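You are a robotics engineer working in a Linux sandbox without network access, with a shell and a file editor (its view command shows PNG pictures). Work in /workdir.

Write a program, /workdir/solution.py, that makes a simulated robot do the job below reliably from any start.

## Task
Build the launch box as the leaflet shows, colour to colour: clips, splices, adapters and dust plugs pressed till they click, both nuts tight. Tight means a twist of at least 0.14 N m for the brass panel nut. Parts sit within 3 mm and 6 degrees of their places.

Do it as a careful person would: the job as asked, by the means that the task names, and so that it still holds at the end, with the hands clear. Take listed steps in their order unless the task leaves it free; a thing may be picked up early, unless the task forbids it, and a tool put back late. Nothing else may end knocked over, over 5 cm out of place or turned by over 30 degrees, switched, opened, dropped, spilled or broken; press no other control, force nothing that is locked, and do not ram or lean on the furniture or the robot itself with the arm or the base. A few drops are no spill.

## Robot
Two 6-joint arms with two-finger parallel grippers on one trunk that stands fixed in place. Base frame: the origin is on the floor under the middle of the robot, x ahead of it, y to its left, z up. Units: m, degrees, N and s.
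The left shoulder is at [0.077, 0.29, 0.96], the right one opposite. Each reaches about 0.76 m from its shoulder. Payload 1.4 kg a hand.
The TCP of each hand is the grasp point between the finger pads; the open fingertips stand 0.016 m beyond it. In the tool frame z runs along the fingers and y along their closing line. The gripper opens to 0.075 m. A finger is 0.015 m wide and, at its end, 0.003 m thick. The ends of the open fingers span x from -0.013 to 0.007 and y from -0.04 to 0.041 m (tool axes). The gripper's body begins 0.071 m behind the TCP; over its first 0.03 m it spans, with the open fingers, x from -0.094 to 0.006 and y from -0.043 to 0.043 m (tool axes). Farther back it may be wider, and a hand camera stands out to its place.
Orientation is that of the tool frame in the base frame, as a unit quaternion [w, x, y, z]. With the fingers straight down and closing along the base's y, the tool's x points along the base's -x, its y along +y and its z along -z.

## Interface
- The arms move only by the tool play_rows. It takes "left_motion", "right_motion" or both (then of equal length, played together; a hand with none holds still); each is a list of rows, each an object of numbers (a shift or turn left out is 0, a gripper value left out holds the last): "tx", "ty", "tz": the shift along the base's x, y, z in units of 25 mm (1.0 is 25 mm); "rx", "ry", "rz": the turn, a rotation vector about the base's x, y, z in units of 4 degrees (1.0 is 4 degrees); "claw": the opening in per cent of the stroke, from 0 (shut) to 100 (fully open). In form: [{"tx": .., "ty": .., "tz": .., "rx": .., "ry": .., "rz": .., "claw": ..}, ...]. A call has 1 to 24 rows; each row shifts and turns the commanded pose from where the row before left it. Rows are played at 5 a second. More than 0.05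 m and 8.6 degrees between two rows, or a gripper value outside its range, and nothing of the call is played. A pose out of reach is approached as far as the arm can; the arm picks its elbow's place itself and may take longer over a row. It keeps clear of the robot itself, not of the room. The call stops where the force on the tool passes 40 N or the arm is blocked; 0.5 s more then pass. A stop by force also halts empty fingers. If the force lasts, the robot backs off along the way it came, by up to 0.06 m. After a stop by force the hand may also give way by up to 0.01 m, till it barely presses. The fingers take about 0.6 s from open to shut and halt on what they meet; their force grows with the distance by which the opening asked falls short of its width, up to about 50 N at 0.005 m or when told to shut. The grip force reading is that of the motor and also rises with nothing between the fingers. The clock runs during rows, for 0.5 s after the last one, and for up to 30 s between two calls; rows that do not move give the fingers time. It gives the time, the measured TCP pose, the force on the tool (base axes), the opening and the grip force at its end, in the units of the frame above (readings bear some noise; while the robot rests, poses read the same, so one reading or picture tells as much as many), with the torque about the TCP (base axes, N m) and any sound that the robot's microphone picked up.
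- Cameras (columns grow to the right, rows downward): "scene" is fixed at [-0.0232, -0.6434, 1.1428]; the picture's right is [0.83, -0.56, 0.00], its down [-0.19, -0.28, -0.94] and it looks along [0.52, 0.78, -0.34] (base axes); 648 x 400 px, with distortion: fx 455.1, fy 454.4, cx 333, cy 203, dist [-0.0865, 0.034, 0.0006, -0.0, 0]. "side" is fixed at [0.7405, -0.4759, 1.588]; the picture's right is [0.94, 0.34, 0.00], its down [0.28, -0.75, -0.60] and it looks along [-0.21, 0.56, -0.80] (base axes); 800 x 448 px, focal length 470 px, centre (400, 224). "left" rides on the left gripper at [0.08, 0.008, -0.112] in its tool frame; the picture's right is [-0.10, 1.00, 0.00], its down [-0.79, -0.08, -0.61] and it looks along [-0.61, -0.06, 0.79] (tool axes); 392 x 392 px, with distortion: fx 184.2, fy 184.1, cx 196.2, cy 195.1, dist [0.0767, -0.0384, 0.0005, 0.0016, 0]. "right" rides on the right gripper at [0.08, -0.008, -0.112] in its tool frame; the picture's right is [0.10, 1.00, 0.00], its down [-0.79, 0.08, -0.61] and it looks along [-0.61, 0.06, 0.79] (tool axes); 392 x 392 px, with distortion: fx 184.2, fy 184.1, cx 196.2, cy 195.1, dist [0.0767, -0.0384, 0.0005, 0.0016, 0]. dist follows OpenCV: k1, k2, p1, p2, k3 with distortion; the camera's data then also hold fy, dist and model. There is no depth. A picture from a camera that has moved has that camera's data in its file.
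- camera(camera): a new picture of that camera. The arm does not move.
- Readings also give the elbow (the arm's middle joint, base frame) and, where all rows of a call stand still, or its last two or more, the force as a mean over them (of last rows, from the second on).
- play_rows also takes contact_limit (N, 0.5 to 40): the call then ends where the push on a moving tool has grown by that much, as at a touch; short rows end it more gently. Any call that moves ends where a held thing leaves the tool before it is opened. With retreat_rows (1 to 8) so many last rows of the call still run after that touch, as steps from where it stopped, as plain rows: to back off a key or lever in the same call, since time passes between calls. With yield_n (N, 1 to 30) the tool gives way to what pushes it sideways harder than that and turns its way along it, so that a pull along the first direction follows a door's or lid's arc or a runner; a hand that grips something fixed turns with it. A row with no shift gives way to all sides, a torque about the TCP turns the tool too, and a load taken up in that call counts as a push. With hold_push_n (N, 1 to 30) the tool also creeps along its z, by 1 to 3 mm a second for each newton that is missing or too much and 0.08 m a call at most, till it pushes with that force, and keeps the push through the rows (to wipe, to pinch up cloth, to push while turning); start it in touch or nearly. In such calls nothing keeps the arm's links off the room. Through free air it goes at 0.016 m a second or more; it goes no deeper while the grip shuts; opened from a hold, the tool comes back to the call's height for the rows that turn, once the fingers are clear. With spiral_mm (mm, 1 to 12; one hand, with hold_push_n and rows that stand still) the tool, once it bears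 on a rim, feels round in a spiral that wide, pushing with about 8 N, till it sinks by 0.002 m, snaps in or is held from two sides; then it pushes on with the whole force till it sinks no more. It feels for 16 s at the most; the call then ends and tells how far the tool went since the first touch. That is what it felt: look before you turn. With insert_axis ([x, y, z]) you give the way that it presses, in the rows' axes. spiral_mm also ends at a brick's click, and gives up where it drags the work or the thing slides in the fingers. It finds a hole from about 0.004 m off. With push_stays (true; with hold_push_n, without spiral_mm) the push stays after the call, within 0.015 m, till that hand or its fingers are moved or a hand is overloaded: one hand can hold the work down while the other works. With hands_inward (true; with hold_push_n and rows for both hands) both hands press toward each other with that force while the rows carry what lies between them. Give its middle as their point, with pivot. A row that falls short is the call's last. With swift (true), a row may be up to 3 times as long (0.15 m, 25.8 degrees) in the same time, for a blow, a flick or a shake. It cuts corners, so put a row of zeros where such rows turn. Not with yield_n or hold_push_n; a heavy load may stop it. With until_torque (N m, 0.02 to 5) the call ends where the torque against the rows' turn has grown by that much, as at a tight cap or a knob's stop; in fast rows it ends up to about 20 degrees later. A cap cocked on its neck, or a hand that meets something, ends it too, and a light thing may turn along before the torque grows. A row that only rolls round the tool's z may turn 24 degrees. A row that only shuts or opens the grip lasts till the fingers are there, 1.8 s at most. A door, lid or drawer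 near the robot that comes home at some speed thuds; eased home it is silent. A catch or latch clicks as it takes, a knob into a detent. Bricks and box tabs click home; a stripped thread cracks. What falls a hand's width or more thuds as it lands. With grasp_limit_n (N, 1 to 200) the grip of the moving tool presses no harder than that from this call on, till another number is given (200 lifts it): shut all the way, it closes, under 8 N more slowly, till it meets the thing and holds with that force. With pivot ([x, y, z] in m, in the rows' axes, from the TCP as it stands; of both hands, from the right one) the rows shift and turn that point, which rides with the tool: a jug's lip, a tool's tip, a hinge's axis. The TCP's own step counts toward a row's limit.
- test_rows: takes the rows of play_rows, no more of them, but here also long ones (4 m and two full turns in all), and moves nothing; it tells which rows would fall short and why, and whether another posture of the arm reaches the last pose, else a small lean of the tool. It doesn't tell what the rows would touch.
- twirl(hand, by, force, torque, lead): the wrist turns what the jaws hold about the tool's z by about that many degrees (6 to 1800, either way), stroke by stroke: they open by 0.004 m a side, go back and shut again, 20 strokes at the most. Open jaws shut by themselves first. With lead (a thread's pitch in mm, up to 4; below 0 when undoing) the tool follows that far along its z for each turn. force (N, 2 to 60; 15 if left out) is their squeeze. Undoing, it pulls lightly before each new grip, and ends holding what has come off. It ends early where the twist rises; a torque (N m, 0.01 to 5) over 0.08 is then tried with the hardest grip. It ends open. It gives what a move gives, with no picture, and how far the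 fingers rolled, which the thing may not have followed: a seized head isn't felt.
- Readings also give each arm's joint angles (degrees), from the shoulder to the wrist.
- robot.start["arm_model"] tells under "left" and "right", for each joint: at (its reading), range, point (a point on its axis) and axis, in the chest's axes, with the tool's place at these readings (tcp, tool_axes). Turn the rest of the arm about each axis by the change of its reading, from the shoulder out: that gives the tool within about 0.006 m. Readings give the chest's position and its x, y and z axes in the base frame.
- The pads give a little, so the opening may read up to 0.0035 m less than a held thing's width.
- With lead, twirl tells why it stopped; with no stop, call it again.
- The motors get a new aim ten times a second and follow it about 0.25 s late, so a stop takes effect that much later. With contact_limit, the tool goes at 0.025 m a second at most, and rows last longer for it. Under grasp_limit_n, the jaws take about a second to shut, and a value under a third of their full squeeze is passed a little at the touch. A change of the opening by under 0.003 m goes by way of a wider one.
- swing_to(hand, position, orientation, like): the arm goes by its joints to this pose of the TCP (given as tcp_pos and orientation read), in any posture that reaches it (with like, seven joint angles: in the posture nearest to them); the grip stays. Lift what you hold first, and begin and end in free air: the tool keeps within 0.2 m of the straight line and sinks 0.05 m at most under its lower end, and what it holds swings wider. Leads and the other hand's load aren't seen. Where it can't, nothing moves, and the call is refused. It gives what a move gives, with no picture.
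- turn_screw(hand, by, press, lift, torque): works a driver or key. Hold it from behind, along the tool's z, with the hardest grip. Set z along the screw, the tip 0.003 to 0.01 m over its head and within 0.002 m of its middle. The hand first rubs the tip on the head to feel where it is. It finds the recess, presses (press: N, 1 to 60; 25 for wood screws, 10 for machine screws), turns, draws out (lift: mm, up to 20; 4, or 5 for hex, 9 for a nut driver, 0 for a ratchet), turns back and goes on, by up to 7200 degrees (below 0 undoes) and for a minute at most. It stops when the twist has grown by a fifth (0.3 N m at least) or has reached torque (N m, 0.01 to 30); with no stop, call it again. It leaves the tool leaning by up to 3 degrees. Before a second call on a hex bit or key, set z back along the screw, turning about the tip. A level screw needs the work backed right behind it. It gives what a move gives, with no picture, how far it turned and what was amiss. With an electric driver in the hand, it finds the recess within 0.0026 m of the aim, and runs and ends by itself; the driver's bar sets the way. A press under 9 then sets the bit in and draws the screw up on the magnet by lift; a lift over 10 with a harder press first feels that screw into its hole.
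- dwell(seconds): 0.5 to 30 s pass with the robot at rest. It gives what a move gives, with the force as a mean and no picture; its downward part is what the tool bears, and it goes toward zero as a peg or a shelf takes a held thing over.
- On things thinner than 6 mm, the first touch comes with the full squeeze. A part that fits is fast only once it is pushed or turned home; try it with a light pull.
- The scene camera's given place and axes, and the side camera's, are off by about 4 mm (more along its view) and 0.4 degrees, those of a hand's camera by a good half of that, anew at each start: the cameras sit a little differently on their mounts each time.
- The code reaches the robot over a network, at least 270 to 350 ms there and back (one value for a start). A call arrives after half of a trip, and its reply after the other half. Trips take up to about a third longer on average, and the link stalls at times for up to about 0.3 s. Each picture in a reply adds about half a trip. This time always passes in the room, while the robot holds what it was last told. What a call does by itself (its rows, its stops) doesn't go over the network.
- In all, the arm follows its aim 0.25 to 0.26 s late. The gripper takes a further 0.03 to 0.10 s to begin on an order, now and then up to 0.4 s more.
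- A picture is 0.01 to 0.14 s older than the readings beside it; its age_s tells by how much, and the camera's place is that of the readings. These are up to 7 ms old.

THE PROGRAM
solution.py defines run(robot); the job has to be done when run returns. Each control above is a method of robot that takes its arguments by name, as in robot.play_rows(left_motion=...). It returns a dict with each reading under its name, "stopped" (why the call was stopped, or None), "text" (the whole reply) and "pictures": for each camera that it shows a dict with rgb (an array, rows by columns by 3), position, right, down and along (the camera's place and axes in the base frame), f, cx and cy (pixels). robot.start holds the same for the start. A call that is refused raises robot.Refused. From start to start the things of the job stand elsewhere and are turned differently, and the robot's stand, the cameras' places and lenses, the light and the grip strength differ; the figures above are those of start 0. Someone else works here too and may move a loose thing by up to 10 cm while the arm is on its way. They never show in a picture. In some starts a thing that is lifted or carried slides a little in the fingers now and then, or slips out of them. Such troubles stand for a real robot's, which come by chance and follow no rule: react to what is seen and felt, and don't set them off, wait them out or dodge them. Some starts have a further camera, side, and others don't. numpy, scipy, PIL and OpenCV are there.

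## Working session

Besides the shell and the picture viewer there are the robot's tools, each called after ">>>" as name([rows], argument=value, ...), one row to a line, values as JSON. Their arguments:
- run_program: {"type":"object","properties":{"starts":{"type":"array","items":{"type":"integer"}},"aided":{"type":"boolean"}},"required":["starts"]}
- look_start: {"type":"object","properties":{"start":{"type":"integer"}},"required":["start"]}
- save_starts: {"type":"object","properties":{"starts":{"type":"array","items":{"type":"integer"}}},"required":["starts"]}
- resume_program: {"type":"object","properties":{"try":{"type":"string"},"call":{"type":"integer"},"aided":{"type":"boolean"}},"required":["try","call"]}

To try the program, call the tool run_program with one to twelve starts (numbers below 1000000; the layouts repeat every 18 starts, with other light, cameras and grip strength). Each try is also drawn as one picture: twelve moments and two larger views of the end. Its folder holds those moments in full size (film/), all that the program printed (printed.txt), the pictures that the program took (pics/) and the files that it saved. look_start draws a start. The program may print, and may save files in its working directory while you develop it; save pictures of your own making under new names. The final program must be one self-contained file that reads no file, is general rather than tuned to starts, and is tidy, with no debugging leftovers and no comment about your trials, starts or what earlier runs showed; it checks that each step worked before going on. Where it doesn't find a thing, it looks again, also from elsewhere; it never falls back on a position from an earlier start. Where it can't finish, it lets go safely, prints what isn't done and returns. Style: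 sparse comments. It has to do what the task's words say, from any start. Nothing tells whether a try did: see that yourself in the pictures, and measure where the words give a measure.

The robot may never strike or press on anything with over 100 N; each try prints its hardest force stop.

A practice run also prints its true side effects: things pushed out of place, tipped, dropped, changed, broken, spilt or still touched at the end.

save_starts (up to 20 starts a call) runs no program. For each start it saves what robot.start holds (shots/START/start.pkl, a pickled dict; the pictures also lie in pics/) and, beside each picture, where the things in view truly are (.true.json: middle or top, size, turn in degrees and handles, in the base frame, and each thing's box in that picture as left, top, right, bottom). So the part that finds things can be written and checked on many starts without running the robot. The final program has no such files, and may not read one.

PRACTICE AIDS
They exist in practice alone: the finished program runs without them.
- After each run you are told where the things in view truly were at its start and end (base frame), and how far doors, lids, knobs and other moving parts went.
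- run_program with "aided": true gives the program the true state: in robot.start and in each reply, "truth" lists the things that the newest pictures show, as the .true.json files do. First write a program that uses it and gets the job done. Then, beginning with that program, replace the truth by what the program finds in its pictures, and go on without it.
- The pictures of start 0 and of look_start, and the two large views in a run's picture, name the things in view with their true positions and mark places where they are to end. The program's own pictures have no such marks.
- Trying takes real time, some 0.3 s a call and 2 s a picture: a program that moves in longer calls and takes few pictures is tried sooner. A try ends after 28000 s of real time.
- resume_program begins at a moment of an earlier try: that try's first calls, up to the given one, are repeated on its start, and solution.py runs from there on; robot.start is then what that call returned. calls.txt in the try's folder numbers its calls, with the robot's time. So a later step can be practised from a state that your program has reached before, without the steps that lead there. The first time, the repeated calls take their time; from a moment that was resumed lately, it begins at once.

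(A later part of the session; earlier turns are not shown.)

```bash
cd /workdir; cat src/g_job.py
```

```text
# ---------------------------------------------------------------- the job

NEWTONS = dict(case=6.0, panel=2.0)
CLOSE_UP, OVERVIEW = (0.18, 0.22, 0.27, 0.32), (0.28, 0.32)
POISE = 7 * MM
FINE = dict(joints=(0, 3, 4, 5), later=(1,))


def tolerances(shift, tilt, yaw):
    return 1 / np.r_[[shift * MM] * 3, rad([tilt, tilt, yaw])]


class Job:
    """The left arm fits all parts; the right one brings those that lie out of its reach."""

    def __init__(self, robot):
        self.rig, self.bench = Rig(), Bench()
        self.left, self.right = Arm(robot, 'left', self.rig), Arm(robot, 'right', self.rig)
        self.active = None
        self.rng = np.random.default_rng(0)

    # ------------------------------------------------------------ moving about and looking

    def park(self, arm):
        rest = READY - FREE[0] * SIGN[arm.side] * rad(50)
        arm.sweep(route(self.bench, arm, arm.tool_at(rest, 0), STROKE), STROKE)

    def travel(self, arm, goal, opening=None):
        if self.active is not arm:
            self.park(self.left if arm is self.right else self.right)
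            self.active = arm
        stops = route(self.bench, arm, goal, max(arm.width, opening or 0))
        sag = (arm.lag - arm.stiction)[:, 0]
        arm.sweep([q + sag for q in stops], opening, 0.03 if arm.load else 0.045)

    def look_at(self, arm, target, distances=CLOSE_UP, unlike=None):
        for T in viewpoints(self.bench, arm, target, distances, unlike):
            self.travel(arm, T, STROKE)
            return arm.look()
        return None

    def arms_for(self, X):
        return sorted((self.left, self.right), key=lambda a: norm(X - a.base) - 0.1 * (a is self.left and norm(X - a.base) < 0.62))

    def scan(self, arm):
        """Views that between them show the arm's side of the table twice."""
        X = CELLS[::4, ::4].reshape(-1, 3)
        X = X[(abs(X[:, 0] - 0.52) < 0.23) & (abs(X[:, 1] - 0.13) < 0.55) & (SIGN[arm.side] * (X[:, 1] - 0.04) < 0)]
        need, near = np.full(len(X), 2), np.exp(-(norm(X[:, None] - X, axis=2) / 0.1) ** 2)
        for _ in range(14):
            gain = (need > 0) * (near @ np.maximum(need, 0))
            if gain.max() < 5:
                return
            target = X[gain.argmax()]
            view = self.look_at(arm, target, OVERVIEW)
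            need[norm(X - target, axis=1) < 0.03] = 0
            if view:
                yield view
                eye, view.hidden = view.T[:3, 3], grown(view.hand, 10)
                need -= view.shows(view.pixel(X), 12) & (norm(X - eye, axis=1) < 0.38) & self.bench.open_to(eye, X, 0.02)

    def calibrate(self, arm, count):
        views, taken = [], 0
        for _ in range(3):
            for T in calibration_poses(arm, self.bench.case.centre, max(count - taken, 2), self.rng):
                self.travel(arm, T, STROKE)
                views.append(arm.look())
                taken += self.bench.calibrate(views[-1])
            if taken >= count - 1:
                return views
        raise Trouble(f'the {arm.side} hand does not see the case well')

    def survey(self):
        bench, views = self.bench, []
        for arm in (self.left, self.right):
            for view in self.scan(arm):
                bench.calibrate(view)
                views.append(view)
            if bench.case.local is not None:
                views += self.calibrate(arm, 7)
        if len(bench.frames) < 2:
            raise Trouble('the case or the panel is not to be seen')
        for view in views:
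            view.arm.locate(view)
        for frame in bench.frames:
            frame.put(self.rig.place(frame.kind))
        bench.chart(views)
        for view in views:
            bench.notice(view)

    def search(self):
        """Looks over the whole table again."""
        self.bench.strays = []
        for arm in (self.left, self.right):
            for view in self.scan(arm):
                for frame in self.bench.frames[1 if self.bench.shut else 0:]:
                    self.bench.track(view, frame, least=200)
                self.bench.notice(view)

    def locate(self, frame):
        for attempt in range(2):
            arm, view = self.arms_for(frame.centre)[0], None
            for _ in range(2):
                view = self.look_at(arm, frame.centre + UP * frame.form.size[2] / 2, (0.22, 0.27, 0.32), view)
                if view and self.bench.track(view, frame) is not None:
                    self.bench.notice(view)
                    return
            self.search()
        raise Trouble(f'the {frame.kind} is not to be seen')

    def inspect(self, part):
        """Takes two close looks at a part and its neighbours; forgets it if it is not there."""
        bench, centre = self.bench, part.centre
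        for arm in self.arms_for(centre):
            first = self.look_at(arm, centre)
            second = first and self.look_at(arm, centre, unlike=first)
            if second:
                for view in (first, second):
                    bench.notice(view)
                if part in bench.parts and bench.identify(part, [first, second]):
                    for other in bench.loose:
                        if not other.known and other.spacing(part.centre) < part.girth + 0.035:
                            bench.identify(other, [first, second])
                    return True
                break
        if part in bench.parts:
            bench.parts.remove(part)
            if second and bench.blob_of(second, part):
                bench.strays.append((part.hue, centre))
        return False

    def find(self, step):
        bench = self.bench
        if step.kind == 'panel':
            self.locate(bench.panel)
            return bench.panel
        for searches in range(3):
            if searches:
                bench.parts = [p for p in bench.parts if p.on or p.hue != step.hue]
                self.search()
            for _ in range(8):
                likely = [p for p in bench.loose if p.hue == step.hue and p.doubt(step.kind) < 4 + 2 * searches]
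                if not likely:
                    break
                part = min(likely, key=lambda p: p.doubt(step.kind) + 3 * norm(p.centre - self.left.base))
                if self.inspect(part) and part.kind == step.kind:
                    return part
        raise Trouble(f'no loose {step.kind} of that colour is to be seen')

    # ------------------------------------------------------------ picking and placing

    def lower(self, arm, goal):
        """From poised to the goal; returns how far above it the hand has stayed."""
        arm.settle(goal, weight=tolerances(0.7, 1.5, 2), tolerance=1.3, tries=3, **FINE)
        for _ in range(3):
            height = arm.tool[2, 3] - goal[2, 3]
            if height > 0.9 * MM:
                arm.dip(height - 0.2 * MM)
        return arm.tool[2, 3] - goal[2, 3]

    def sight(self, arm, thing):
        """Corrects a thing's pose by a new look, which must show it about where it was."""
        before, view = thing.T, arm.look()
        if thing.kind in SHAPE:
            seen = self.bench.refit(view, thing)
        else:
            seen = self.bench.track(view, thing, least=60) is not None
        if not seen or apart(before, thing.T, 0.012, 15) > 1:
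            if not thing.held:
                self.bench.notice(view)
            raise Trouble(f'the {thing.kind} is not where it was')

    def rise(self, arm, height=0.035):
        goal = shifted(arm.tool, UP * min(height, TABLE + 0.13 - arm.tool[2, 3]))
        if goal[2, 3] - arm.tool[2, 3] > 5 * MM:
            arm.glide(goal, free_air=False)
        if goal[2, 3] - arm.tool[2, 3] > 0.012:
            arm.dip(arm.tool[2, 3] - goal[2, 3])
        arm.clear = True

    def take(self, arm, thing, grasp):
        approach = inv(thing.T) @ grasp.tool
        over = thing.hull[:, 2].max() + 0.018 - apply(grasp.tool, [0, 0, TIP])[2]
        self.travel(arm, arm.above(grasp.tool, over) if arm.strain(shifted(grasp.tool, UP * over)) == np.inf
                    else shifted(grasp.tool, UP * over), grasp.opening)
        self.sight(arm, thing)
        goal = thing.T @ approach
        if abs(gap(arm.tool, goal)[:3] @ goal[:3, 1]) > 2.5 * MM:
            arm.glide(shifted(goal, UP * over))
        arm.glide(arm.above(goal, POISE))
        self.sight(arm, thing)
        thing.failed.append(grasp.tool)
        if self.lower(arm, thing.T @ approach) > 3 * MM:
            raise Trouble(f'the fingers do not get down beside the {thing.kind}')
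        arm.relax()
        arm.grip(0, grasp_limit_n=35 if thing.kind in SHAPE else 200)
        if arm.width < max(0.5 * grasp.width, grasp.width - 6 * MM):
            raise Trouble(f'the fingers have missed the {thing.kind}')
        view = arm.look()
        if thing.kind in SHAPE:
            thing.put(pinched(thing, arm.tool, grasp.grip))
            self.bench.refit(view, thing)
        else:
            self.bench.track(view, thing, least=60, search=False)
        thing.local, thing.on, thing.failed = inv(arm.tool) @ thing.T, arm, []
        thing.taken = self.in_hand(view, thing) if thing.kind in SHAPE else None
        arm.load, arm.weight, arm.held_width = thing, NEWTONS.get(thing.kind, 0.0), arm.width
        self.rise(arm)
        self.feel(arm)

    def feel(self, arm):
        if arm.width < 0.5 * arm.held_width:
            raise Trouble(f'the {arm.load.kind} has slipped out')

    def release(self, arm, on=None, local=None):
        """Opens the hand and lifts it off; the load stays where it is, or in its seat on a frame."""
        thing = arm.load
        thing.local, thing.on = thing.T if on is None else local, on
        arm.load, arm.weight = None, 0.0
        arm.relax()
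        arm.grip(min(arm.width + (0.008 if on else 0.012), STROKE))
        self.rise(arm)

    def in_hand(self, view, part):
        """The held part's pose in the tool's frame as the view has it, or None."""
        kept = part.local
        seen = self.bench.refit(view, part, rise=3, turns=[] if part.form.lathed else [view.tool[:3, 1]])
        found, part.local = part.local, kept
        return found if seen else None

    def slid(self, arm):
        """Looks whether the held part has moved in the fingers since it was taken, and allows for it."""
        view, part = arm.look(), arm.load
        now = self.in_hand(view, part)
        if now is None or part.taken is None:
            return view, now is None
        middle = pose(p=part.form.middle)
        if apart(part.taken @ middle, now @ middle, 1.6 * MM, 7) < 1:
            return view, False
        part.local, part.taken = now @ inv(part.taken) @ part.local, now
        return view, True

    def set_down(self, arm, goal):
        bench, thing = self.bench, arm.load
        tool = goal @ inv(thing.local)
        self.travel(arm, shifted(tool, UP * 0.04))
        self.feel(arm)
        bench.notice(self.slid(arm)[0] if thing.kind in SHAPE else arm.look())
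        footprint = apply(goal, outline(thing))
        if any(t.spacing(footprint).min() < 4 * MM for t in bench.loose):
            raise Trouble(f'the place for the {thing.kind} is not free')
        tool = shifted(tool, UP * (TABLE - apply(tool, np.r_[apply(thing.local, thing.form.hull), FINGER_PAIR])[:, 2].min()))
        arm.glide(arm.above(tool, POISE), free_air=not arm.weight)
        if arm.weight:
            arm.weight = 0.0
            arm.glide(tool, free_air=False)
        self.lower(arm, shifted(tool, -UP * 0.7 * MM))
        self.release(arm)
        if tilt_of(thing.T) < rad(25):
            thing.put(flat(*thing.T[:2, 3], yaw_of(thing.T)))

    def make_way(self, thing, grasp):
        """Moves a part that lies on the thing or hinders the grasp; tells whether there was one."""
        riders = [p for p in self.bench.loose if p is not thing and p.known and p.lift > thing.lift + 4 * MM
                  and clearance(p.centre[None] - UP * (p.centre[2] - TABLE - p.lift), thing, 0.01) < 6 * MM]
        other = riders[0] if riders else grasp.blocker
        if other and self.inspect(other):
            self.shift(other, aside=True, patient=False)
        return other is not None

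    def shift(self, thing, aside=False, patient=True):
        """Sets a thing down where the left arm can work with it; a patient shift first clears the way."""
        bench = self.bench
        holds = [(arm, g) for arm in (self.left, self.right) for g in grasps(bench, arm, thing, 40)]
        move = transfer(bench, self.left, holds, thing, self.rng, aside)
        if patient and self.make_way(thing, move.grasp):
            return
        if thing.kind not in SHAPE:
            approach = inv(thing.T) @ move.grasp.tool
            self.clear(Thing('place', T=move.goal, form=thing.form), thing)
            move = move._replace(grasp=move.grasp._replace(tool=thing.T @ approach))
        self.take(move.arm, thing, move.grasp)
        self.set_down(move.arm, move.goal)

    def clear(self, place, owner):
        bench = self.bench
        bench.reserved.append(place)
        try:
            for _ in range(12):
                blocking = [t for t in bench.loose + [bench.panel] if t is not owner
                            and place.spacing(apply(t.T, outline(t))).min() < 0.012]
                if not blocking:
                    return
                if blocking[0] is bench.panel:
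                    self.locate(bench.panel)
                if blocking[0] is bench.panel or self.inspect(blocking[0]):
                    self.shift(blocking[0], aside=True)
            raise Trouble(f'no place can be cleared for the {owner.kind}')
        finally:
            bench.reserved.remove(place)

    def case_at_hand(self):
        seats = apply(self.bench.case.T, [s.seat[:3, 3] for s in STEPS])
        reach = norm((seats - self.left.base)[:, :2], axis=1)
        return reach.min() > 0.325 and reach.max() < 0.465

    def bring_case(self):
        bench = self.bench
        for _ in range(3):
            self.locate(bench.case)
            if self.case_at_hand():
                for frame in bench.frames:
                    self.rig.reset(frame.kind, frame.T)
                for view in self.calibrate(self.left, 5):
                    bench.notice(view)
                return
            self.shift(bench.case)
        raise Trouble('the case does not get within reach')

    def fetch(self, step):
        """Gets the step's part into the left hand, held so that it can go into its seat."""
        bench, arm = self.bench, self.left
        for _ in range(7):
            thing = self.find(step)
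            grasp = direct(bench, arm, thing, step)
            if grasp is None:
                self.shift(thing)
            elif not self.make_way(thing, grasp):
                if thing is bench.panel:
                    self.travel(arm, shifted(bench.case.T @ step.seat @ inv(grasp.grip), UP * 0.035), STROKE)
                    self.seat_frame(bench.case)
                return self.take(arm, thing, grasp)
        raise Trouble(f'the {step.kind} does not get within reach')

    # ------------------------------------------------------------ fitting

    def seat_frame(self, frame, view=None):
        """The pose of case or panel as the left hand sees it from where it is."""
        arm = self.left
        if arm.load is self.bench.panel:
            M, score, _ = self.bench.spot(view or arm.look(), arm.load, [3 * MM] * 3 + [rad(3)] * 3, 60, False)
            if score < 0.58:
                raise Trouble('the panel has moved in the fingers')
            arm.load.local = arm.mount() @ M
            return frame.T
        before = frame.T
        F = self.bench.track(view or arm.look(), frame, least=60)
        if F is None or apart(before, F, 0.02, 12) > 1:
            raise Trouble(f'the {frame.kind} is not where it was')
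        return F

    def fit(self, step):
        """Feels for the seat with light touches, guided by the camera, and sends the part home."""
        arm, frame = self.left, getattr(self.bench, step.frame)
        thing, entry = arm.load, ENTRY[step.kind] * MM
        seat = seating(self.bench, arm, step, thing.local, arm.width)[1]
        if seat is None:
            raise Trouble(f'the seat of the {step.kind} is out of reach')
        mouth = shifted(seat, UP * entry)
        over = max(0.02, TABLE + 0.064 - (frame.T @ mouth)[2, 3])
        self.travel(arm, shifted(frame.T @ mouth, UP * over) @ inv(thing.local))
        self.feel(arm)
        view, slid = self.slid(arm) if thing.kind in SHAPE else (None, False)
        if slid:
            raise Trouble(f'the {step.kind} has moved in the fingers')
        F = self.seat_frame(frame, view)
        if over > 0.025:
            arm.glide(shifted(F @ mouth, UP * over) @ inv(thing.local))
        weight = tolerances(0.35, *((1.0, 0.25) if thing.kind == 'panel' else (1.3, 15 if thing.form.lathed else 1.2)))
        touches, clicks, poised = [], arm.clicks, False
        for _ in range(14):
            tried = [(T @ thing.local - mouth)[:2, 3] / MM for T in touches]
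            aim = shifted(mouth, np.r_[next_offset(tried, PLAY[step.kind]), 0] * MM)
            if not poised:
                arm.glide(arm.above(F @ aim @ inv(thing.local), POISE))
                F = self.seat_frame(frame)
            arm.settle(F @ aim, thing.local, weight, 1.0, 4, **FINE)
            arm.dip(thing.T[2, 3] - (F @ aim)[2, 3] + (0.012 if arm.weight else 0.007), thing.local)
            F = self.seat_frame(frame)
            touches.append(inv(F) @ arm.tool)
            sunk = (mouth - touches[-1] @ thing.local)[2, 3]
            self.touched(step, aim, mouth, touches, sunk)
            if self.send_home(step, F @ seat, sunk, len(touches), clicks):
                return self.release(arm, frame, seat) if step.kind != 'nut' else self.tighten(frame, seat)
            self.feel(arm)
            poised = self.back_off(F @ mouth)
            if abs(sunk) < 2.5 * MM and len(touches) == 1 and thing.kind in SHAPE and thing.kind != 'splice':
                ray = unit(thing.local[:3, 3] - arm.camera[:3, 3])
                thing.local = shifted(thing.local, -0.7 * sunk * ray / ray[2])
        raise Trouble(f'the {step.kind} does not go in')

    def touched(self, *a):
        pass

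    def back_off(self, mouth):
        """Lifts the part off its seat; tells whether it is still poised over it."""
        arm = self.left
        for _ in range(3):
            height = arm.load.T[2, 3] - mouth[2, 3]
            if height < 3.5 * MM:
                arm.dip(height - 0.8 * POISE, arm.load.local)
        return norm(arm.correction(mouth, arm.load.local, tolerances(1, 1, 90), (), (1,))[1] / [4 * MM, 4 * MM, 1, 0.04, 0.04, 9]) < 1

    def holds_fast(self):
        """Tries the held part with a light pull."""
        arm = self.left
        arm.relax()
        before = arm.tool[2, 3]
        arm.dip(-6 * MM, arm.load.local)
        fast = arm.tool[2, 3] - before < 2.5 * MM
        if fast:
            arm.relax()
        return fast

    def send_home(self, step, seat, sunk, touches, clicks):
        arm, thing = self.left, self.left.load

        def short():
            return thing.T[2, 3] - seat[2, 3]

        if step.kind == 'nut':
            start = shifted(arm.tool, -UP * 4 * MM)
            axis = thing.T[:3, 3]
            arm.roll(start, -STROKE_ANGLE, axis)
            if self.holds_fast():
                return True
            arm.roll(shifted(turned(start, -UP * STROKE_ANGLE, axis), UP * 0.014), STROKE_ANGLE, axis)
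            return False
        if step.kind in ('spool', 'panel'):
            if sunk > 2.5 * MM:
                arm.weight = 0.0
                arm.glide(shifted(arm.tool, -UP * short()), free_air=False)
                arm.weight = NEWTONS.get(step.kind, 0.0)
            return short() < (2 * MM if step.kind == 'panel' else 0.012)
        if sunk > 2 * MM or step.kind in ('clip', 'splice') and (touches < 5 or sunk > MM):
            for force in (15, 25):
                if arm.clicks == clicks and (force == 15 or short() < 0.6 * ENTRY[step.kind] * MM + MM):
                    arm.push(force)
            arm.relax()
            return arm.clicks > clicks or short() < 2.5 * MM and self.holds_fast()
        return arm.clicks > clicks

    def tighten(self, frame, seat):
        """Runs the started nut down, stroke by stroke, till two strokes in a row meet a firm twist."""
        arm, nut = self.left, self.left.load
        F, tool = frame.T, arm.tool
        nut.local, nut.on, arm.load = shifted(seat, UP * 3 * MM), frame, None
        firm, yaw, angle = 0, bearing(-tool[:3, 0]) + STROKE_ANGLE, STROKE_ANGLE
        try:
            for _ in range(24):
                axis = (F @ seat)[:3, 3]
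                start = hand_at(axis + UP * 8 * MM, yaw, 0)
                arm.relax()
                arm.grip(0.036)
                angle = (yaw - bearing(-arm.tool[:3, 0]) + 0.5) % (2 * np.pi) - 0.5
                arm.roll(turned(start, -UP * angle, axis), angle, axis, pace=0.12, swift=True)
                F = self.bench.track(arm.look(), frame, least=60, search=False)
                F = frame.T if F is None else F
                axis = (F @ seat)[:3, 3]
                start = hand_at(axis + UP * 8 * MM, yaw, 0)
                arm.settle(start, weight=tolerances(1, 2, 10), tries=2)
                arm.relax()
                arm.grip(0, grasp_limit_n=30)
                if arm.width < 0.016:
                    self.bench.parts.remove(nut)
                    raise Trouble('the nut has come off its stud')
                reply = arm.roll(start, -(rad(50) if firm else STROKE_ANGLE), axis, until_torque=0.18)
                firm = firm + 1 if reply['stopped'] or abs(reply['left_torque'][2]) > 0.22 else 0
                if firm == 2:
                    nut.local = seat
                    return
            raise Trouble('the nut does not get tight')
        finally:
            arm.relax()
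            arm.grip(0.036)
            self.rise(arm)

    def check_panel(self):
        bench, view = self.bench, self.left.look()
        M, score, _ = bench.spot(view, bench.panel, [5 * MM] * 3 + [rad(3)] * 3, 60, False)
        T = view.T @ M
        if score > 0.58 and apply(T, outline(bench.panel))[:, 2].max() > TABLE + (LEDGE + 4) * MM:
            bench.panel.on, bench.panel.local = None, flat(*T[:2, 3], yaw_of(T), T[2, 3])
            raise Trouble('the panel is not down on its ledges')

    # ------------------------------------------------------------ the whole

    def do(self, step):
        if not self.bench.shut and not self.case_at_hand():
            self.bring_case()
        self.fetch(step)
        self.fit(step)
        if step.kind == 'panel':
            self.check_panel()

    def recover(self):
        """Frees both hands, setting down what they hold."""
        for arm in (self.left, self.right):
            thing = arm.load
            if thing:
                arm.grip(0)
                if arm.width < 0.5 * arm.held_width:
                    thing.local, thing.on = flat(*thing.T[:2, 3], yaw_of(thing.T)), None
                    arm.load, arm.weight = None, 0.0
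                else:
                    self.rise(arm)
                    tool = arm.tool
                    grasp = Grasp(0, tool, thing.local, arm.width + 0.012, arm.width, None)
                    self.set_down(arm, transfer(self.bench, self.left, [(arm, grasp)], thing, self.rng).goal)
            if arm.tool[2, 3] < TABLE + 0.11 and not arm.clear:
                arm.relax()
                arm.grip(min(max(arm.width + 0.008, 0.02), STROKE))
                self.rise(arm)

    def persist(self, action, *arguments):
        for tries_left in range(7, -1, -1):
            try:
                self.recover()
                return action(*arguments)
            except Trouble as trouble:
                print(f'Trying again: {trouble}.' if tries_left else f'Giving up: {trouble}.')
                if not tries_left:
                    raise

    def withdraw(self):
        for arm in (self.left, self.right):
            self.park(arm)

    def build(self):
        todo = list(STEPS)
        try:
            self.persist(self.survey)
            self.persist(self.bring_case)
            while todo:
                self.persist(self.do, todo[0])
                todo.pop(0)
        except Trouble:
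            print('Not done:', ', '.join(step.name for step in todo))
        self.persist(self.withdraw)


def run(robot):
    Job(robot).build()
```

```bash
cd /workdir; cat src/c_arm.py; cat tmp/w.py tmp/dev.py tmp/plan.py; cat tmp/replay.py; cat tmp/ed.py; cat tmp/t42.py
```

```text
# ---------------------------------------------------------------- arms

STROKE = 0.075
TIP = 0.0155
CHEST = np.array([0.06, 0.0, 0.96])
BACKLASH = rad([0.17, 0.04, 0, 0, 0.05, 0.03])
FRICTION = rad([0.26, 0.85, 0.55, 0.42, 0.35, 0.45])
READY = rad([0, 22, 85, 70, 0, 0])
STIFFNESS = np.array([150, 150, 150, 13, 13, 11])
SCATTER = rad([0.025, 0.09, 0.11, 0.07, 0.07, 0.03])


# Along a finger in the tool's frame: z, the x of its flared edge, its thickness (mm).
FINGER = np.array([(15.5, -5, 2), (0, -19, 4.5), (-20, -37, 11), (-40, -57, 21), (-50, -72, 27), (-58, -96, 33)])


def finger_points(width):
    out = []
    for z in np.r_[15.5:-1:-3.1, -4:-60:-6]:
        back, thick = (np.interp(-z, -FINGER[:, 0], FINGER[:, i]) for i in (1, 2))
        out += [(x, y, z) for x in np.linspace(back, 6, 4 + int(-back / 9)) for y in (0, thick)]
    one = np.array(out) * MM + [0, width / 2, 0]
    return np.r_[one, one * [1, -1, 1]]


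def hand_pieces(width):
    """The corners of the convex pieces that the hand's own camera sees of it."""
    rings = [np.array([(x, width / MM / 2 + y, z) for x in (back, 6) for y in (0, thick)]) for z, back, thick in FINGER]
    body = np.array(list(itertools.product((-96, 8), (-52, 52), (-56, -100))))
    return [np.r_[a, b] * [1, e, 1] * MM for a, b in zip(rings, rings[1:]) for e in (-1, 1)] + [body * MM]


def body_points():
    body = itertools.product(np.linspace(-96, 8, 7), np.linspace(-52, 52, 7), (-60, -95))
    camera = [(x + 13 * np.cos(a), y, z + 13 * np.sin(a)) for x, z in ((80, -112), (45, -125))
              for y in (-22, 0, 22) for a in np.arange(8) * np.pi / 4]
    wrist = itertools.product((-80, -8), (-36, 0, 36), (-130, -170))
    return np.array([*body, *camera, *wrist]) * MM


BODY = body_points()
FINGER_PAIR = finger_points(0.0)


def hand_points(width):
    side = np.repeat([1, -1], len(FINGER_PAIR) // 2)[:, None] * [0, width / 2, 0]
    return np.r_[FINGER_PAIR + side, BODY]


class Trouble(Exception):
    """A step went wrong in a way that looking again may mend."""


class Rig:
    """Kalman filter over the trunk's lean, each arm's errors and the places of case and panel."""
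    SLOT = {'left': np.r_[0:27, 54:57], 'right': np.r_[27:57], 'case': np.r_[57:60], 'panel': np.r_[60:63]}

    def __init__(self):
        # Per joint: offset, flex under gravity, play under gravity; then the camera's mount and the arm's base.
        mean = np.r_[rad([0] * 6 + [0, .05, .04, .2, .15, 0] + [0, 0, 0, .07, .08, 0] + [0] * 6), 0, 0, -4 * MM]
        spread = np.r_[rad([.5, .7, .8, 2.3, 1.3, 2.3, 0, .025, .07, .1, .2, 0, 0, 0, 0, .07, .04, .05]),
                       [2.2 * MM] * 3, rad([.25] * 3), 7 * MM, 4 * MM, 3 * MM]
        self.x = np.r_[mean, mean, 0, -0.015, 0, np.zeros(6)]
        self.P = np.diag(np.r_[spread, spread, 0.004, 0.006, 0.006, np.ones(6)] ** 2)

    def place(self, name):
        return flat(*self.x[self.SLOT[name]])

    def reset(self, name, T, shift=0.03, turn=0.2):
        i = self.SLOT[name]
        self.x[i] = T[0, 3], T[1, 3], yaw_of(T)
        self.P[i], self.P[:, i] = 0, 0
        self.P[i, i] = np.array([shift, shift, turn]) ** 2

    def update(self, view, name, M, information):
        """Takes in a sighting M of case or panel; False if it does not fit what is known."""
        arm = view.arm
        i = np.r_[self.SLOT[arm.side], self.SLOT[name]]

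        def misfit(v):
            camera = arm.tool_at(view.q, view.lash, v) @ twist(v[33:]) @ arm.mount(v)
            return untwist(inv(flat(*v[30:33])) @ camera @ M)

        x = self.x
        for _ in range(2):
            r, J = jacobian(misfit, np.r_[x[i], np.zeros(6)], 1e-5)
            noise = J[:, 33:] * np.repeat([0.4 * MM, rad(0.11)], 3)
            H = np.zeros((6, len(x)))
            H[:, i] = J[:, :33]
            S = H @ self.P @ H.T + noise @ noise.T + 4 * np.linalg.inv(information)
            gain = self.P @ H.T @ np.linalg.inv(S)
            surprise = r + H @ (self.x - x)
            x = self.x - gain @ surprise
        if surprise @ np.linalg.solve(S, surprise) > 40:
            return False
        self.x, self.P = x, self.P - gain @ S @ gain.T
        return True


def between(A, B, s):
    return pose(rot(s * rotvec(B[:3, :3] @ A[:3, :3].T)) @ A[:3, :3], A[:3, 3] + s * (B[:3, 3] - A[:3, 3]))


def gap(A, B):
    """Shift and turn from A to B in the base's axes."""
    return np.r_[B[:3, 3] - A[:3, 3], rotvec(B[:3, :3] @ A[:3, :3].T)]


def apart(A, B, shift, degrees):
    return norm(gap(A, B) / np.repeat([shift, rad(degrees)], 3))


class Arm:
    """q holds the joints as read, aim the joints as commanded, tool the true pose of the TCP."""
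    WEIGHT = np.array([1 / MM, 1 / MM, 0.6 / MM, 1 / rad(1.6), 1 / rad(1.6), 1 / rad(1.0)])

    def __init__(self, robot, side, rig):
        self.robot, self.side, self.rig = robot, side, rig
        self.base = shoulder(side)
        self.lash = np.zeros(6)
        self.stiction = FRICTION[:, None] * [-1, 1] - rad([0, 0.2, 0, 0.05, 0, 0])[:, None]
        self.load, self.weight, self.held_width = None, 0.0, 0.0
        self.clicks, self.clear = 0, True
        self.q = None
        self.read(robot.start)
        self.aim = self.q
        self.camera = inv(forward(side, self.q)) @ View(robot.start['pictures'][side]).T

    def read(self, reply):
        j, e = reply[self.side + '_joint angles'], SIGN[self.side]
        w, *xyz = reply[self.side + '_orientation']
        q = self.fused(rad([e * j[0], j[1], j[3], j[4], e * (j[5] - 90), e * j[6]]),
                       pose(Rotation.from_quat([*xyz, w]).as_matrix(), reply[self.side + '_tcp_pos']), rad(0.04))
        if self.q is not None:
            self.lash = np.clip(self.lash - (q - self.q), -BACKLASH, BACKLASH)
        self.q, self.reply = q, reply
        self.width = reply[self.side + '_grip_width']
        self.force = np.array(reply[self.side + '_force'])
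        self.clicks += 'snap' in reply['text']

    def call(self, control, **arguments):
        self.clear = False
        try:
            self.read(getattr(self.robot, control)(**arguments))
        except self.robot.Refused as refusal:
            raise Trouble(f'{control} was refused: {refusal}')

    @property
    def lag(self):
        """How far each joint's command must lead, backward and forward, to move it."""
        if not self.weight:
            return self.stiction
        return self.stiction + (self.levers(self.load.local)[2] * self.weight / STIFFNESS)[:, None]

    def fused(self, q, T, turn):
        """Joint angles that agree best with their rounded readings and with the tool's pose."""
        weight = 1 / np.repeat([0.07 * MM, turn], 3)
        J = tool_jacobian(self.side, q) * weight[:, None]
        return q + np.linalg.solve(J.T @ J + np.eye(6) / rad(0.04) ** 2, J.T @ (gap(forward(self.side, q), T) * weight))

    def error(self, q, lash, x=None):
        x = self.rig.x[Rig.SLOT[self.side]] if x is None else x
        g = gravity(self.side, q)
        return x[:6] + x[6:12] * g + x[12:18] * np.tanh(g / 0.05) + lash

    def tool_at(self, q, lash, x=None):
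        return self.trunk(x) @ forward(self.side, q + self.error(q, lash, x))

    def trunk(self, x=None):
        x = self.rig.x[Rig.SLOT[self.side]] if x is None else x
        return shifted(turned(np.eye(4), x[27:30], CHEST), x[24:27])

    def mount(self, x=None):
        x = self.rig.x[Rig.SLOT[self.side]] if x is None else x
        return self.camera @ twist(x[18:24])

    @property
    def tool(self):
        return self.tool_at(self.q, self.lash)

    def strain(self, T):
        """A cost for being near the joints' limits or full stretch at T."""
        q = inverse(self.side, inv(self.trunk()) @ T)
        if q is not None:
            q = q - self.rig.x[Rig.SLOT[self.side]][:6]
        if slack(q) < 2.5:
            return np.inf
        return 4 * np.exp(np.maximum(Q_LOW - q, q - Q_HIGH) / rad([8, 8, 16, 6, 20, 8])).sum()

    def above(self, T, height):
        """The pose from which a dip by that height ends at T."""
        q = self.solve(T)
        if q is None:
            raise Trouble('a pose is out of reach')
        return self.tool_at(q + np.eye(6)[1] * height / tool_jacobian(self.side, q)[2, 1], 0)

    def solve(self, T):
        """Joint readings that put the true TCP at T, or None."""
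        q = inverse(self.side, inv(self.trunk()) @ T)
        return None if q is None else q - self.error(q - self.error(q, 0), 0)

    def play(self, stops, opening=None, pace=0.04, **options):
        """Commands a run through joint vectors, in rows no longer than pace; returns the last reply."""
        aims, turn = [self.aim], rad(18 if options.get('swift') else 8)
        for q in stops:
            q0 = aims[-1]
            poses = [forward(self.side, q0 + (q - q0) * s) for s in np.linspace(0, 1, 9)]
            steps = np.array([gap(a, b) for a, b in zip(poses, poses[1:])])
            n = int(8 * max(norm(steps[:, :3], axis=1).max() / pace, norm(steps[:, 3:], axis=1).max() / turn)) + 1
            aims += [q0 + (q - q0) * (k + 1) / n for k in range(n)]
        for first in range(0, len(aims) - 1, 24):
            part = aims[first:first + 25]
            poses = [forward(self.side, q) for q in part]
            rows = [dict(zip(('tx', 'ty', 'tz', 'rx', 'ry', 'rz'), (gap(a, b) / np.repeat([0.025, rad(4)], 3)).tolist()))
                    for a, b in zip(poses, poses[1:])]
            if opening is not None:
                rows[0]['claw'] = float(np.clip(100 * opening / STROKE, 0, 100))
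            self.call('play_rows', **{self.side + '_motion': rows}, **options)
            self.aim, reply = part[-1], self.reply
            stop = reply['stopped'] or 'out of reach' in reply['text'] and 'out of reach'
            if stop:
                self.relax()
                if 'until_torque' in options:
                    break
                raise Trouble(f'the {self.side} arm stopped: {stop}')
        return reply

    def grip(self, opening, **options):
        self.play([self.aim], opening, **options)

    def push(self, force):
        self.call('play_rows', **{self.side + '_motion': [{}] * 10}, hold_push_n=force)

    def sweep(self, stops, opening=None, pace=0.04):
        self.play(stops, opening, pace, **({} if self.load else {'swift': True}))
        for _ in range(3):
            if abs(self.aim - self.q).max() > rad(2.5):
                self.call('dwell', seconds=0.5)
        self.lash = -BACKLASH * np.tanh((self.aim - self.q) / rad(0.1))

    def swing(self, aim):
        """Sets the joints' aims exactly, which rows do not."""
        aim, e = np.clip(aim, Q_LOW + rad(0.3), Q_HIGH - rad(0.3)), SIGN[self.side]
        T, a = forward(self.side, aim), np.degrees(aim).tolist()
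        *xyz, w = Rotation.from_matrix(T[:3, :3]).as_quat().tolist()
        self.call('swing_to', hand=self.side, position=T[:3, 3].tolist(), orientation=[w, *xyz],
                  like=[e * a[0], a[1], 0.0, a[2], a[3], 90 + e * a[4], e * a[5]])
        self.aim = aim

    def relax(self):
        """Commands the arm to where it is, so that no joint is about to slip."""
        self.swing(self.q + self.lag.mean(1))

    def levers(self, grip=np.eye(4)):
        points, axes, T = chain(self.side, self.q + self.error(self.q, 0))
        return np.vstack([np.cross(axes, (T @ grip)[:3, 3] - points).T, axes.T])

    def correction(self, goal, grip=np.eye(4), weight=WEIGHT, joints=range(6), later=()):
        """The joint turns that gain more than their stick and slip would cost, and the present miss.

        Joints in later are left for a later move but count as free."""
        J, e = self.levers(grip) * weight[:, None], gap(self.tool @ grip, goal) * weight
        scatter = (norm(J, axis=0) * SCATTER) ** 2
        options = []
        for n in range(len(joints) + 1):
            for free in map(list, itertools.combinations(joints, n)):
                dq = np.zeros(6)
                dq[free + list(later)] = np.linalg.lstsq(J[:, free + list(later)], e, rcond=1e-4)[0]
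                rest = e - J @ dq
                beyond = np.maximum(Q_LOW - self.q - dq, self.q + dq - Q_HIGH) + rad(1.5)
                dq[list(later)] = 0
                options.append((rest @ rest + scatter[free].sum() + 1e4 * (beyond[free] > 0).sum(), dq, rest))
        return min(options, key=lambda o: o[0])[1], options[0][2] / weight

    def lead(self, way):
        return way * np.maximum(way * np.where(way > 0, self.lag[:, 1], self.lag[:, 0]), way * (self.aim - self.q))

    def learn(self, way, before):
        trail = self.aim - self.q - (self.lag - self.stiction)[:, 0]
        for j in np.flatnonzero(way * (self.q - before) > rad(0.05)):
            seen = way[j] * np.clip(way[j] * trail[j], 0.2 * FRICTION[j], 1.8 * FRICTION[j])
            self.stiction[j, int(way[j] > 0)] += 0.3 * (seen - self.stiction[j, int(way[j] > 0)])

    def nudge(self, dq, free_air=True):
        """Turns joints by dq, allowing for friction and backlash; the others keep their aim."""
        way, before = np.sign(dq), self.q
        self.swing(np.where(way, self.q + dq + self.lash + way * BACKLASH + self.lead(way), self.aim))
        if free_air:
            self.learn(way, before)

    def dip(self, depth, grip=np.eye(4), free_air=False):
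        """Lowers or lifts by the shoulder alone, along an arc that is known beforehand."""
        self.nudge(np.eye(6)[1] * -depth / self.levers(grip)[2, 1], free_air)

    def glide(self, goal, pace=0.012, opening=None, free_air=True):
        """A straight move, as far as the arm reaches, in which each joint's command leads by its friction."""
        start, before = self.tool, self.q
        d = gap(start, goal)
        n = int(max(norm(d[:3]) / pace, norm(d[3:]) / rad(300 * pace))) + 1
        q, aims, lag = before, [], self.lag
        way = np.sign(self.correction(goal)[0]) if norm(d[:3]) < 0.03 else np.ones(6)
        free = way != 0
        for k in range(n):
            T, last = between(start, goal, (k + 1) / n), q
            for _ in range(4):
                J = tool_jacobian(self.side, q) * self.WEIGHT[:, None] * free
                e = gap(self.tool_at(q, np.where(free, -BACKLASH * way, self.lash)), T) * self.WEIGHT
                step = np.linalg.lstsq(J, e, rcond=1e-4)[0]
                q = np.clip(q + step / max(1, abs(step).max() / 0.1), Q_LOW + rad(1), Q_HIGH - rad(1))
                way = np.where(q > last, 1, -1) * free
            if norm(gap(self.tool_at(q, 0), T) * self.WEIGHT) > 6:
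                break
            lead = np.where(way > 0, lag[:, 1], lag[:, 0])
            if k == 0:
                aims.append(np.where(free, before + 0.8 * lead, self.aim))
            aims.append(np.where(free, np.clip(q + lead, Q_LOW, Q_HIGH), self.aim))
        self.play(aims or [self.aim], opening)
        if free_air:
            self.learn(way, before)

    def roll(self, start, angle, about, **options):
        """Turns the tool from the pose start about an upright axis."""
        steps = np.linspace(0, angle, int(abs(angle) / rad(14 if options.get('swift') else 6)) + 2)
        path = [self.solve(turned(start, UP * a, about)) for a in steps]
        if any(q is None for q in path):
            raise Trouble('no room to turn the wrist')
        path = np.array(path) + (self.q - path[0]) * np.linspace(1, 0, len(path))[:, None] ** 4
        way = np.tanh(np.gradient(path, axis=0) / rad(0.05))
        return self.play(path + self.lag.mean(1) + way * (0.4 * np.ptp(self.lag, axis=1) + BACKLASH), **options)

    def settle(self, goal, grip=np.eye(4), weight=WEIGHT, tolerance=1.0, tries=5, **joints):
        """Nudges until the weighted miss is within tolerance; returns that miss."""
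        for left in range(tries, -1, -1):
            dq, miss = self.correction(goal, grip, weight, **joints)
            if not left or norm(miss * weight) < tolerance or not dq.any():
                return miss
            self.nudge(dq)

    def look(self):
        """A picture taken with the arm at rest."""
        for _ in range(5):
            view, before = View(self.robot.camera(camera=self.side)['pictures'][self.side]), self.q
            view.q = self.q = self.fused(self.q, view.T @ inv(self.camera), rad(0.02))
            if apart(forward(self.side, before) @ self.camera, view.T, 0.6 * MM, 0.3) < 1:
                break
            self.call('dwell', seconds=0.5)
        view.arm, view.lash, view.width = self, self.lash, self.width
        self.locate(view)
        return view

    def locate(self, view):
        view.tool = self.tool_at(view.q, view.lash)
        view.T = view.tool @ self.mount()
        view.fingers = view.covered([apply(view.tool, X) for X in hand_pieces(view.width + 1.5 * MM)])
        view.hand = view.hidden = grown(view.fingers, 3)
# ---- development run
import functools, builtins
TRACE = sys.stdout if 'fake' in os.getcwd() else open('trace.txt', 'w')
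def print(*a): builtins.print(*a, file=TRACE, flush=True)
def brief(t):
    if t is None or t.local is None: return '-'
    return '%s/%s(%.0f,%.0f,%.1f y%.0f t%.0f)' % (t.kind, t.hue, *(t.centre[:2] * 1e3), t.lift * 1e3, deg(yaw_of(t.T)), deg(tilt_of(t.T)))
DEPTH = [0]
def traced(name):
    f = getattr(Job, name)
    @functools.wraps(f)
    def g(job, *a, **k):
        r = job.left.robot; t0 = time.process_time()
        args = ' '.join(x.name if isinstance(x, Step) else brief(x) if isinstance(x, Thing) else x.side if isinstance(x, Arm) else 'G(c%.1f p%.0f o%.0f)' % (x.cost, deg(np.arccos(-x.tool[2, 2])), x.opening * 1e3) if isinstance(x, Grasp) else '' for x in a)
        print('%5.0f #%d %s%s %s' % (r.t, r.n, ' ' * DEPTH[0], name, args)); DEPTH[0] += 1
        if name in ('do', 'search', 'set_down', 'shift') and (len(NT) >= MAXT[0] or r.t > MAXT[1]): raise Enough()
        if name == 'do':
            r.tag = a[0].name; save(job, 'st_%d' % r.n)
        try: out = f(job, *a, **k)
        finally: DEPTH[0] -= 1
        if name == 'inspect': print('         ', ' ' * DEPTH[0], '->', out, brief(a[0]))
        if name == 'take': print('         ', ' ' * DEPTH[0], '-> width %.1f' % (a[0].width * 1e3), 'grip', untwist(inv(a[2].grip) @ a[1].local) / np.repeat([MM, rad(1)], 3))
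        if name == 'survey': print('  case', brief(job.bench.case), 'panel', brief(job.bench.panel), '\n  ', ' '.join(brief(p) for p in job.bench.parts + job.bench.fixtures))
        return out
    setattr(Job, name, g)
for n in 'survey search bring_case locate inspect take set_down shift clear fit tighten do'.split(): traced(n)
def save(job, name):
    if 'S' not in sys.modules or sys.modules['S'].Job is not Job:
        import types
        m = sys.modules['S'] = types.ModuleType('S'); m.__dict__.update(globals())
        for v in list(globals().values()):
            if isinstance(v, type) and v.__module__ == __name__: v.__module__ = 'S'
    r = job.left.robot
    for a in (job.left, job.right): a.robot = None
    try: pickle.dump(job, open(name + '.pkl', 'wb'))
    except Exception as e: print('save failed', e)
    for a in (job.left, job.right): a.robot = r
def touched(job, step, aim, mouth, touches, sunk):
    arm = job.left; D = inv(mouth) @ touches[-1] @ arm.load.local
    R = touches[-1][:3, :3].T; off = R @ (touches[-1] @ arm.load.local - mouth)[:3, 3] / MM; rd = touches[-1][:3, :3].T @ getattr(job.bench, step.frame).T[:3, :3].T @ unit((arm.tool[:3, 3] - arm.base) * [1, 1, 0])
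    print('         touch %d aim' % len(touches), (R @ (aim - mouth)[:3, 3] / MM)[:2], 'at', off[:2], 'out', rd[:2], 'rot', deg(rotvec(D[:3, :3])), 'sunk %.1f' % (sunk / MM), 'F', arm.force, 'J6 %.0f' % deg(arm.q[5]))
Job.touched = touched
def run(robot):
    r = Spy(robot); job = Job(r); JOB.append(job)
    if PLAN: STEPS[:] = PLAN(int(abs(robot.start['left_tcp_pos'][0]) * 1e4))
    try: job.build()
    except Enough: print('ENOUGH')
    except Exception: print(traceback.format_exc())
    finally:
        print('END t %.0f calls %d cpu %.0f pics %d' % (r.t, r.n, time.process_time(), len(LOG)))
        builtins.print('troubles', len(NT), 'last', r.tag)
        if 'fake' not in os.getcwd(): pickle.dump(LOG, open('log.pkl', 'wb'))
JOB = []
PLAN = None
def overlay(job, view, k=2):
    img = cv2.resize(np.uint8(view.rgb), None, fx=k, fy=k, interpolation=cv2.INTER_CUBIC); b = job.bench
    def dots(uv, c):
        for u, v in (uv + .5) * k - .5: cv2.circle(img, (int(u * 16), int(v * 16)), 10, c, -1, cv2.LINE_AA, 4)
    for f in b.frames:
        try: dots(view.pixel(apply(f.T, visible_edges(view, b.model(f), inv(view.T) @ f.T)[0])), (0, 255, 0))
        except Exception: pass
    for p in b.parts:
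        if (p.centre - view.T[:3, 3]) @ view.T[:3, 2] > .03: dots(view.pixel(p.hull), (255, 255, 255) if p.on else (255, 0, 255))
    return img
_ti = Trouble.__init__
def ti(self, *a):
    _ti(self, *a)
    if JOB and VIEW:
        NT.append(1); n = JOB[0].left.robot.n; cv2.imwrite('trouble_%d.png' % n, overlay(JOB[0], VIEW[0])[..., ::-1]); save(JOB[0], 'tr_%d' % n)
Trouble.__init__ = ti
VIEW = []; NT = []; MAXT = [8, 1500]
class Enough(Exception): pass
_look2 = Arm.look
def look2(a):
    v = _look2(a); VIEW[:] = [v]; LOG[-1]['tag'] = '%s %s' % (a.robot.tag, sys._getframe(1).f_code.co_name)
    if JOB: LOG[-1]['things'] = [(t.kind, t.hue, t.T.copy(), 'held' if t.held else t.on and t.on.kind) for t in JOB[0].bench.frames + JOB[0].bench.parts]
    return v
Arm.look = look2
_spot = Bench.spot
def spot(b, view, frame, *a, **k):
    out = _spot(b, view, frame, *a, **k)
    if hasattr(view, 'index'): LOG[view.index].setdefault('spot', []).append((frame.kind, out[0], out[1]))
    if out[1] < .68 and sys._getframe(1).f_code.co_name != 'calibrate' and sys._getframe(2).f_code.co_name != 'search': print('            weak %s %.2f pic %d' % (frame.kind, out[1], view.index))
    return out
Bench.spot = spot
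# ---- development wrapper
import pickle, time, os, sys, traceback
np.set_printoptions(precision=2, suppress=True, linewidth=200)
deg = np.degrees
LOG = []
def note(r):
    return [l for l in r['text'].split('\n') if l and not l.startswith(('time:', 'left_', 'right_', 'chest', 'left joints', 'right joints', 'stopped'))]
class Spy:
    def __init__(s, robot): s.r = robot; s.start = robot.start; s.n = 0; s.truth = robot.start.get('truth'); s.tag = ''; s.Refused = robot.Refused; s.t = 0
    def __getattr__(s, name):
        if name.startswith('_'): raise AttributeError(name)
        def call(**kw):
            r = getattr(s.r, name)(**kw); s.n += 1
            if name == 'camera': s.pic = r['pictures'][kw['camera']]; s.truth = r.get('truth')
            else:
                s.t = r['time']
                if note(r) or r['stopped']: print('  !', s.n, name, r['stopped'], str(note(r))[:150])
            return r
        return call
_look = Arm.look
def look(a):
    v = _look(a); r = a.robot
    if hasattr(r, 'pic'):
        v.index = len(LOG); LOG.append(dict(kind='cam', tag='%s %s' % (r.tag, sys._getframe(1).f_code.co_name), h=a.side, pic=r.pic, truth=r.truth, T=v.T, tool=v.tool, q=v.q, lash=v.lash, width=v.width, n=r.n, t=r.t))
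    return v
Arm.look = look
_all = list(STEPS)
def PLAN(k): return _all[4:9] if k % 2 else _all[6:7] + _all[9:]
import sys, pickle, importlib.util, numpy as np, cv2
sys.path.insert(0,'/workdir/tmp')
from truth import truth
import glob
src='\n\n\n'.join(open(f).read() for f in sorted(glob.glob('/workdir/src/[a-h]_*.py')))
open('/tmp/S_replay.py','w').write(src)
spec = importlib.util.spec_from_file_location('S', '/tmp/S_replay.py'); S = importlib.util.module_from_spec(spec); sys.modules['S'] = S; spec.loader.exec_module(S)
from S import *
np.set_printoptions(precision=2, suppress=True, linewidth=200)
class R: pass
def load(run):
    L=pickle.load(open(f'/workdir/runs/{run}/log.pkl','rb')); st=pickle.load(open(f'/workdir/runs/{run}/state.pkl','rb'))
    r=R(); r.start=st['start']; job=Job(r); return job,L,st
def mkview(job,l):
    v=View(l['pic']); v.arm=getattr(job,l['h']); v.q,v.lash,v.width=l['q'],l['lash'],l['width']; v.arm.locate(v); return v
def all_truth(L,s=None):
    out=[]
    for l in L:
        for t in l.get('truth') or []:
            if not any(o['name']==t['name'] and norm(np.array(o['centre'])-t['centre'])<.01 for o in out): out.append(t)
    return out
def thue(t):
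    w=t['name'].split(); return CLASS.get(w[0]) or {'hub':RED,'mechanical':PURPLE}.get(w[0])
class Stub(Arm):
    def __init__(s, tool): s._t = tool; s.load = None
    tool = property(lambda s: s._t)
def logs(run): return pickle.load(open(f'/workdir/runs/{run}/log.pkl','rb'))
def scene(l):
    v = View(l['pic']); v.T, v.tool, v.width = l['T'], l['tool'], l['width']
    v.fingers = v.covered([apply(v.tool, X) for X in hand_pieces(v.width + 1.5 * MM)]); v.hand = v.hidden = grown(v.fingers, 3)
    b = Bench(); arm = Stub(v.tool); v.arm = arm
    for kind, hue, T, on in l['things']:
        t = getattr(b, kind) if kind in ('case', 'panel') else Thing(kind, hue); t.known = True
        if kind not in ('case', 'panel'): b.parts.append(t)
        t.on = arm if on == 'held' else getattr(b, on) if on else None
        t.local = T if t.on is None else inv(v.tool if on == 'held' else t.on.T) @ T
        if on == 'held': arm.load = t
    return b, v, arm
U6 = np.repeat([MM, rad(1)], 3)
def resurvey(run, verbose=False):
    s = int(run.split('start')[1]); r = R(); r.start = pickle.load(open(f'/workdir/shots/{s}/start.pkl', 'rb')); job = Job(r); b = job.bench; views = []
    L = logs(run); n = next((i for i, l in enumerate(L) if 'things' in l and len(l['things']) > 5), len(L))
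    for i, l in enumerate(L[:min(n, 36)]):
        v = mkview(job, l); ok = b.calibrate(v); views.append(v)
        if verbose: print(i, l['h'], l['tag'], ok, [(k, round(sc, 2)) for k, M, sc in l.get('spot', [])])
    for v in views: v.arm.locate(v)
    for f in b.frames: f.put(job.rig.place(f.kind))
    b.chart(views)
    for i, v in enumerate(views):
        old = list(b.parts); b.notice(v)
        for p in b.parts:
            if p not in old: p.born = i
    return job, views, L
def overlay(b, view, k=2):
    img = cv2.resize(np.uint8(view.rgb), None, fx=k, fy=k, interpolation=cv2.INTER_CUBIC)
    def dots(uv, c):
        for u, v in (uv + .5) * k - .5: cv2.circle(img, (int(u * 16), int(v * 16)), 10, c, -1, cv2.LINE_AA, 4)
    for f in b.frames:
        try: dots(view.pixel(apply(f.T, visible_edges(view, b.model(f), inv(view.T) @ f.T)[0])), (0, 255, 0))
        except Exception: pass
    for p in b.parts:
        if (p.centre - view.T[:3, 3]) @ view.T[:3, 2] > .03: dots(view.pixel(p.hull), (255, 255, 255) if p.on else (255, 0, 255))
    return img[..., ::-1].copy()
def state(run, name):
    for n in ('Spy',): setattr(S, n, object)
    return pickle.load(open(f'/workdir/runs/{run}/{name}.pkl', 'rb'))
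def survey(s):
    L = pickle.load(open(f'/tmp/survey{s}.pkl', 'rb')); sc = [scene(l) for l in L]
    return sc[0][0], [x[1] for x in sc], L
def sub(f,a,b):
    f='/workdir/'+f; s=open(f).read(); assert s.count(a)==1,(f,s.count(a),a); open(f,'w').write(s.replace(a,b))
def cut(f,a,b,new):
    "replace from the start of a up to (not including) b"
    f='/workdir/'+f; s=open(f).read(); assert s.count(a)==1,(f,s.count(a),a); i=s.index(a); j=s.index(b,i+len(a)) if b else len(s); open(f,'w').write(s[:i]+new+s[j:])
A,B,C,D,E,G='src/a_geom.py src/b_vision.py src/c_arm.py src/d_world.py src/e_plan.py src/g_job.py'.split()
from replay import *
from mont import mont
ims=[]
G=np.stack(np.meshgrid(np.arange(0.2,0.62,.002),np.arange(-0.5,0.9,.002),TABLE),-1)[:,:,0]
for s in range(18):
    b,views,_=survey(s); b.chart(views); acc=[]
    for v in views:
        uv=v.pixel(G); v.hidden=v.hand; ok=v.shows(uv)&(norm(G-v.T[:3,3],axis=-1)<.45)&((G-v.T[:3,3])@v.T[:3,2]>.05)
        im=cv2.remap(np.float32(v.balanced),*np.float32(uv).transpose(2,0,1),cv2.INTER_LINEAR); im[~ok]=np.nan; acc.append(im)
    im=np.uint8(np.nan_to_num(np.nanmedian(acc,0)).clip(0,255))[...,::-1].copy()
    x,y=((b.edges-[.2,-.5])/.002).astype(int); cv2.line(im,(x,0),(x,y),(0,0,255)); cv2.line(im,(x,y),(300,y),(0,0,255))
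    im=im[::-1].copy(); cv2.putText(im,f"{s} {b.edges.round(3)}",(3,14),0,.45,(255,255,255),1); ims.append(im)
mont(ims,'/workdir/tmp/a.png',9)
```

```bash
cd /workdir; ls runs | tail -30; ls tmp | tr '\n' ' '; free -m
```

```text
024_start13
024_start16
024_start4
024_start6
024_start7
024_start9
025_start12
025_start15
025_start2
025_start3
025_start5
025_start8
026_start12
026_start15
026_start2
026_start3
026_start5
026_start8
027_start0
027_start1
027_start10
027_start11
027_start13
027_start14
027_start16
027_start17
027_start4
027_start6
027_start7
027_start9
a.png b.png bundle.py cal.pkl casepar.pkl cls.py crop.py dev.py dims.py ed.py fake.py held.py lay.py mont.py ov.py p1.py p10.py p11.py p2.py p3.py p4.py p5.py p6.py p7.py p8.py p9.py plan.py plib.py q.py replay.py show.py side0.png side1.png side2.png sight.pkl t10.py t10b.py t11.py t12.py t13.py t14.py t15.py t16.py t2.py t20.py t21.py t22.py t23.py t24.py t25.py t26.py t3.py t30.py t31.py t32.py t33.py t34.py t35.py t36.py t37.py t38.py t39.py t4.py t40.py t41.py t42.py t5.py t6.py t7.py t8.py t9.py truth.py w.py x2.py x3.py                total        used        free      shared  buff/cache   available
Mem:            3984         337        3317          13         555        3647
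Swap:              0           0           0
```

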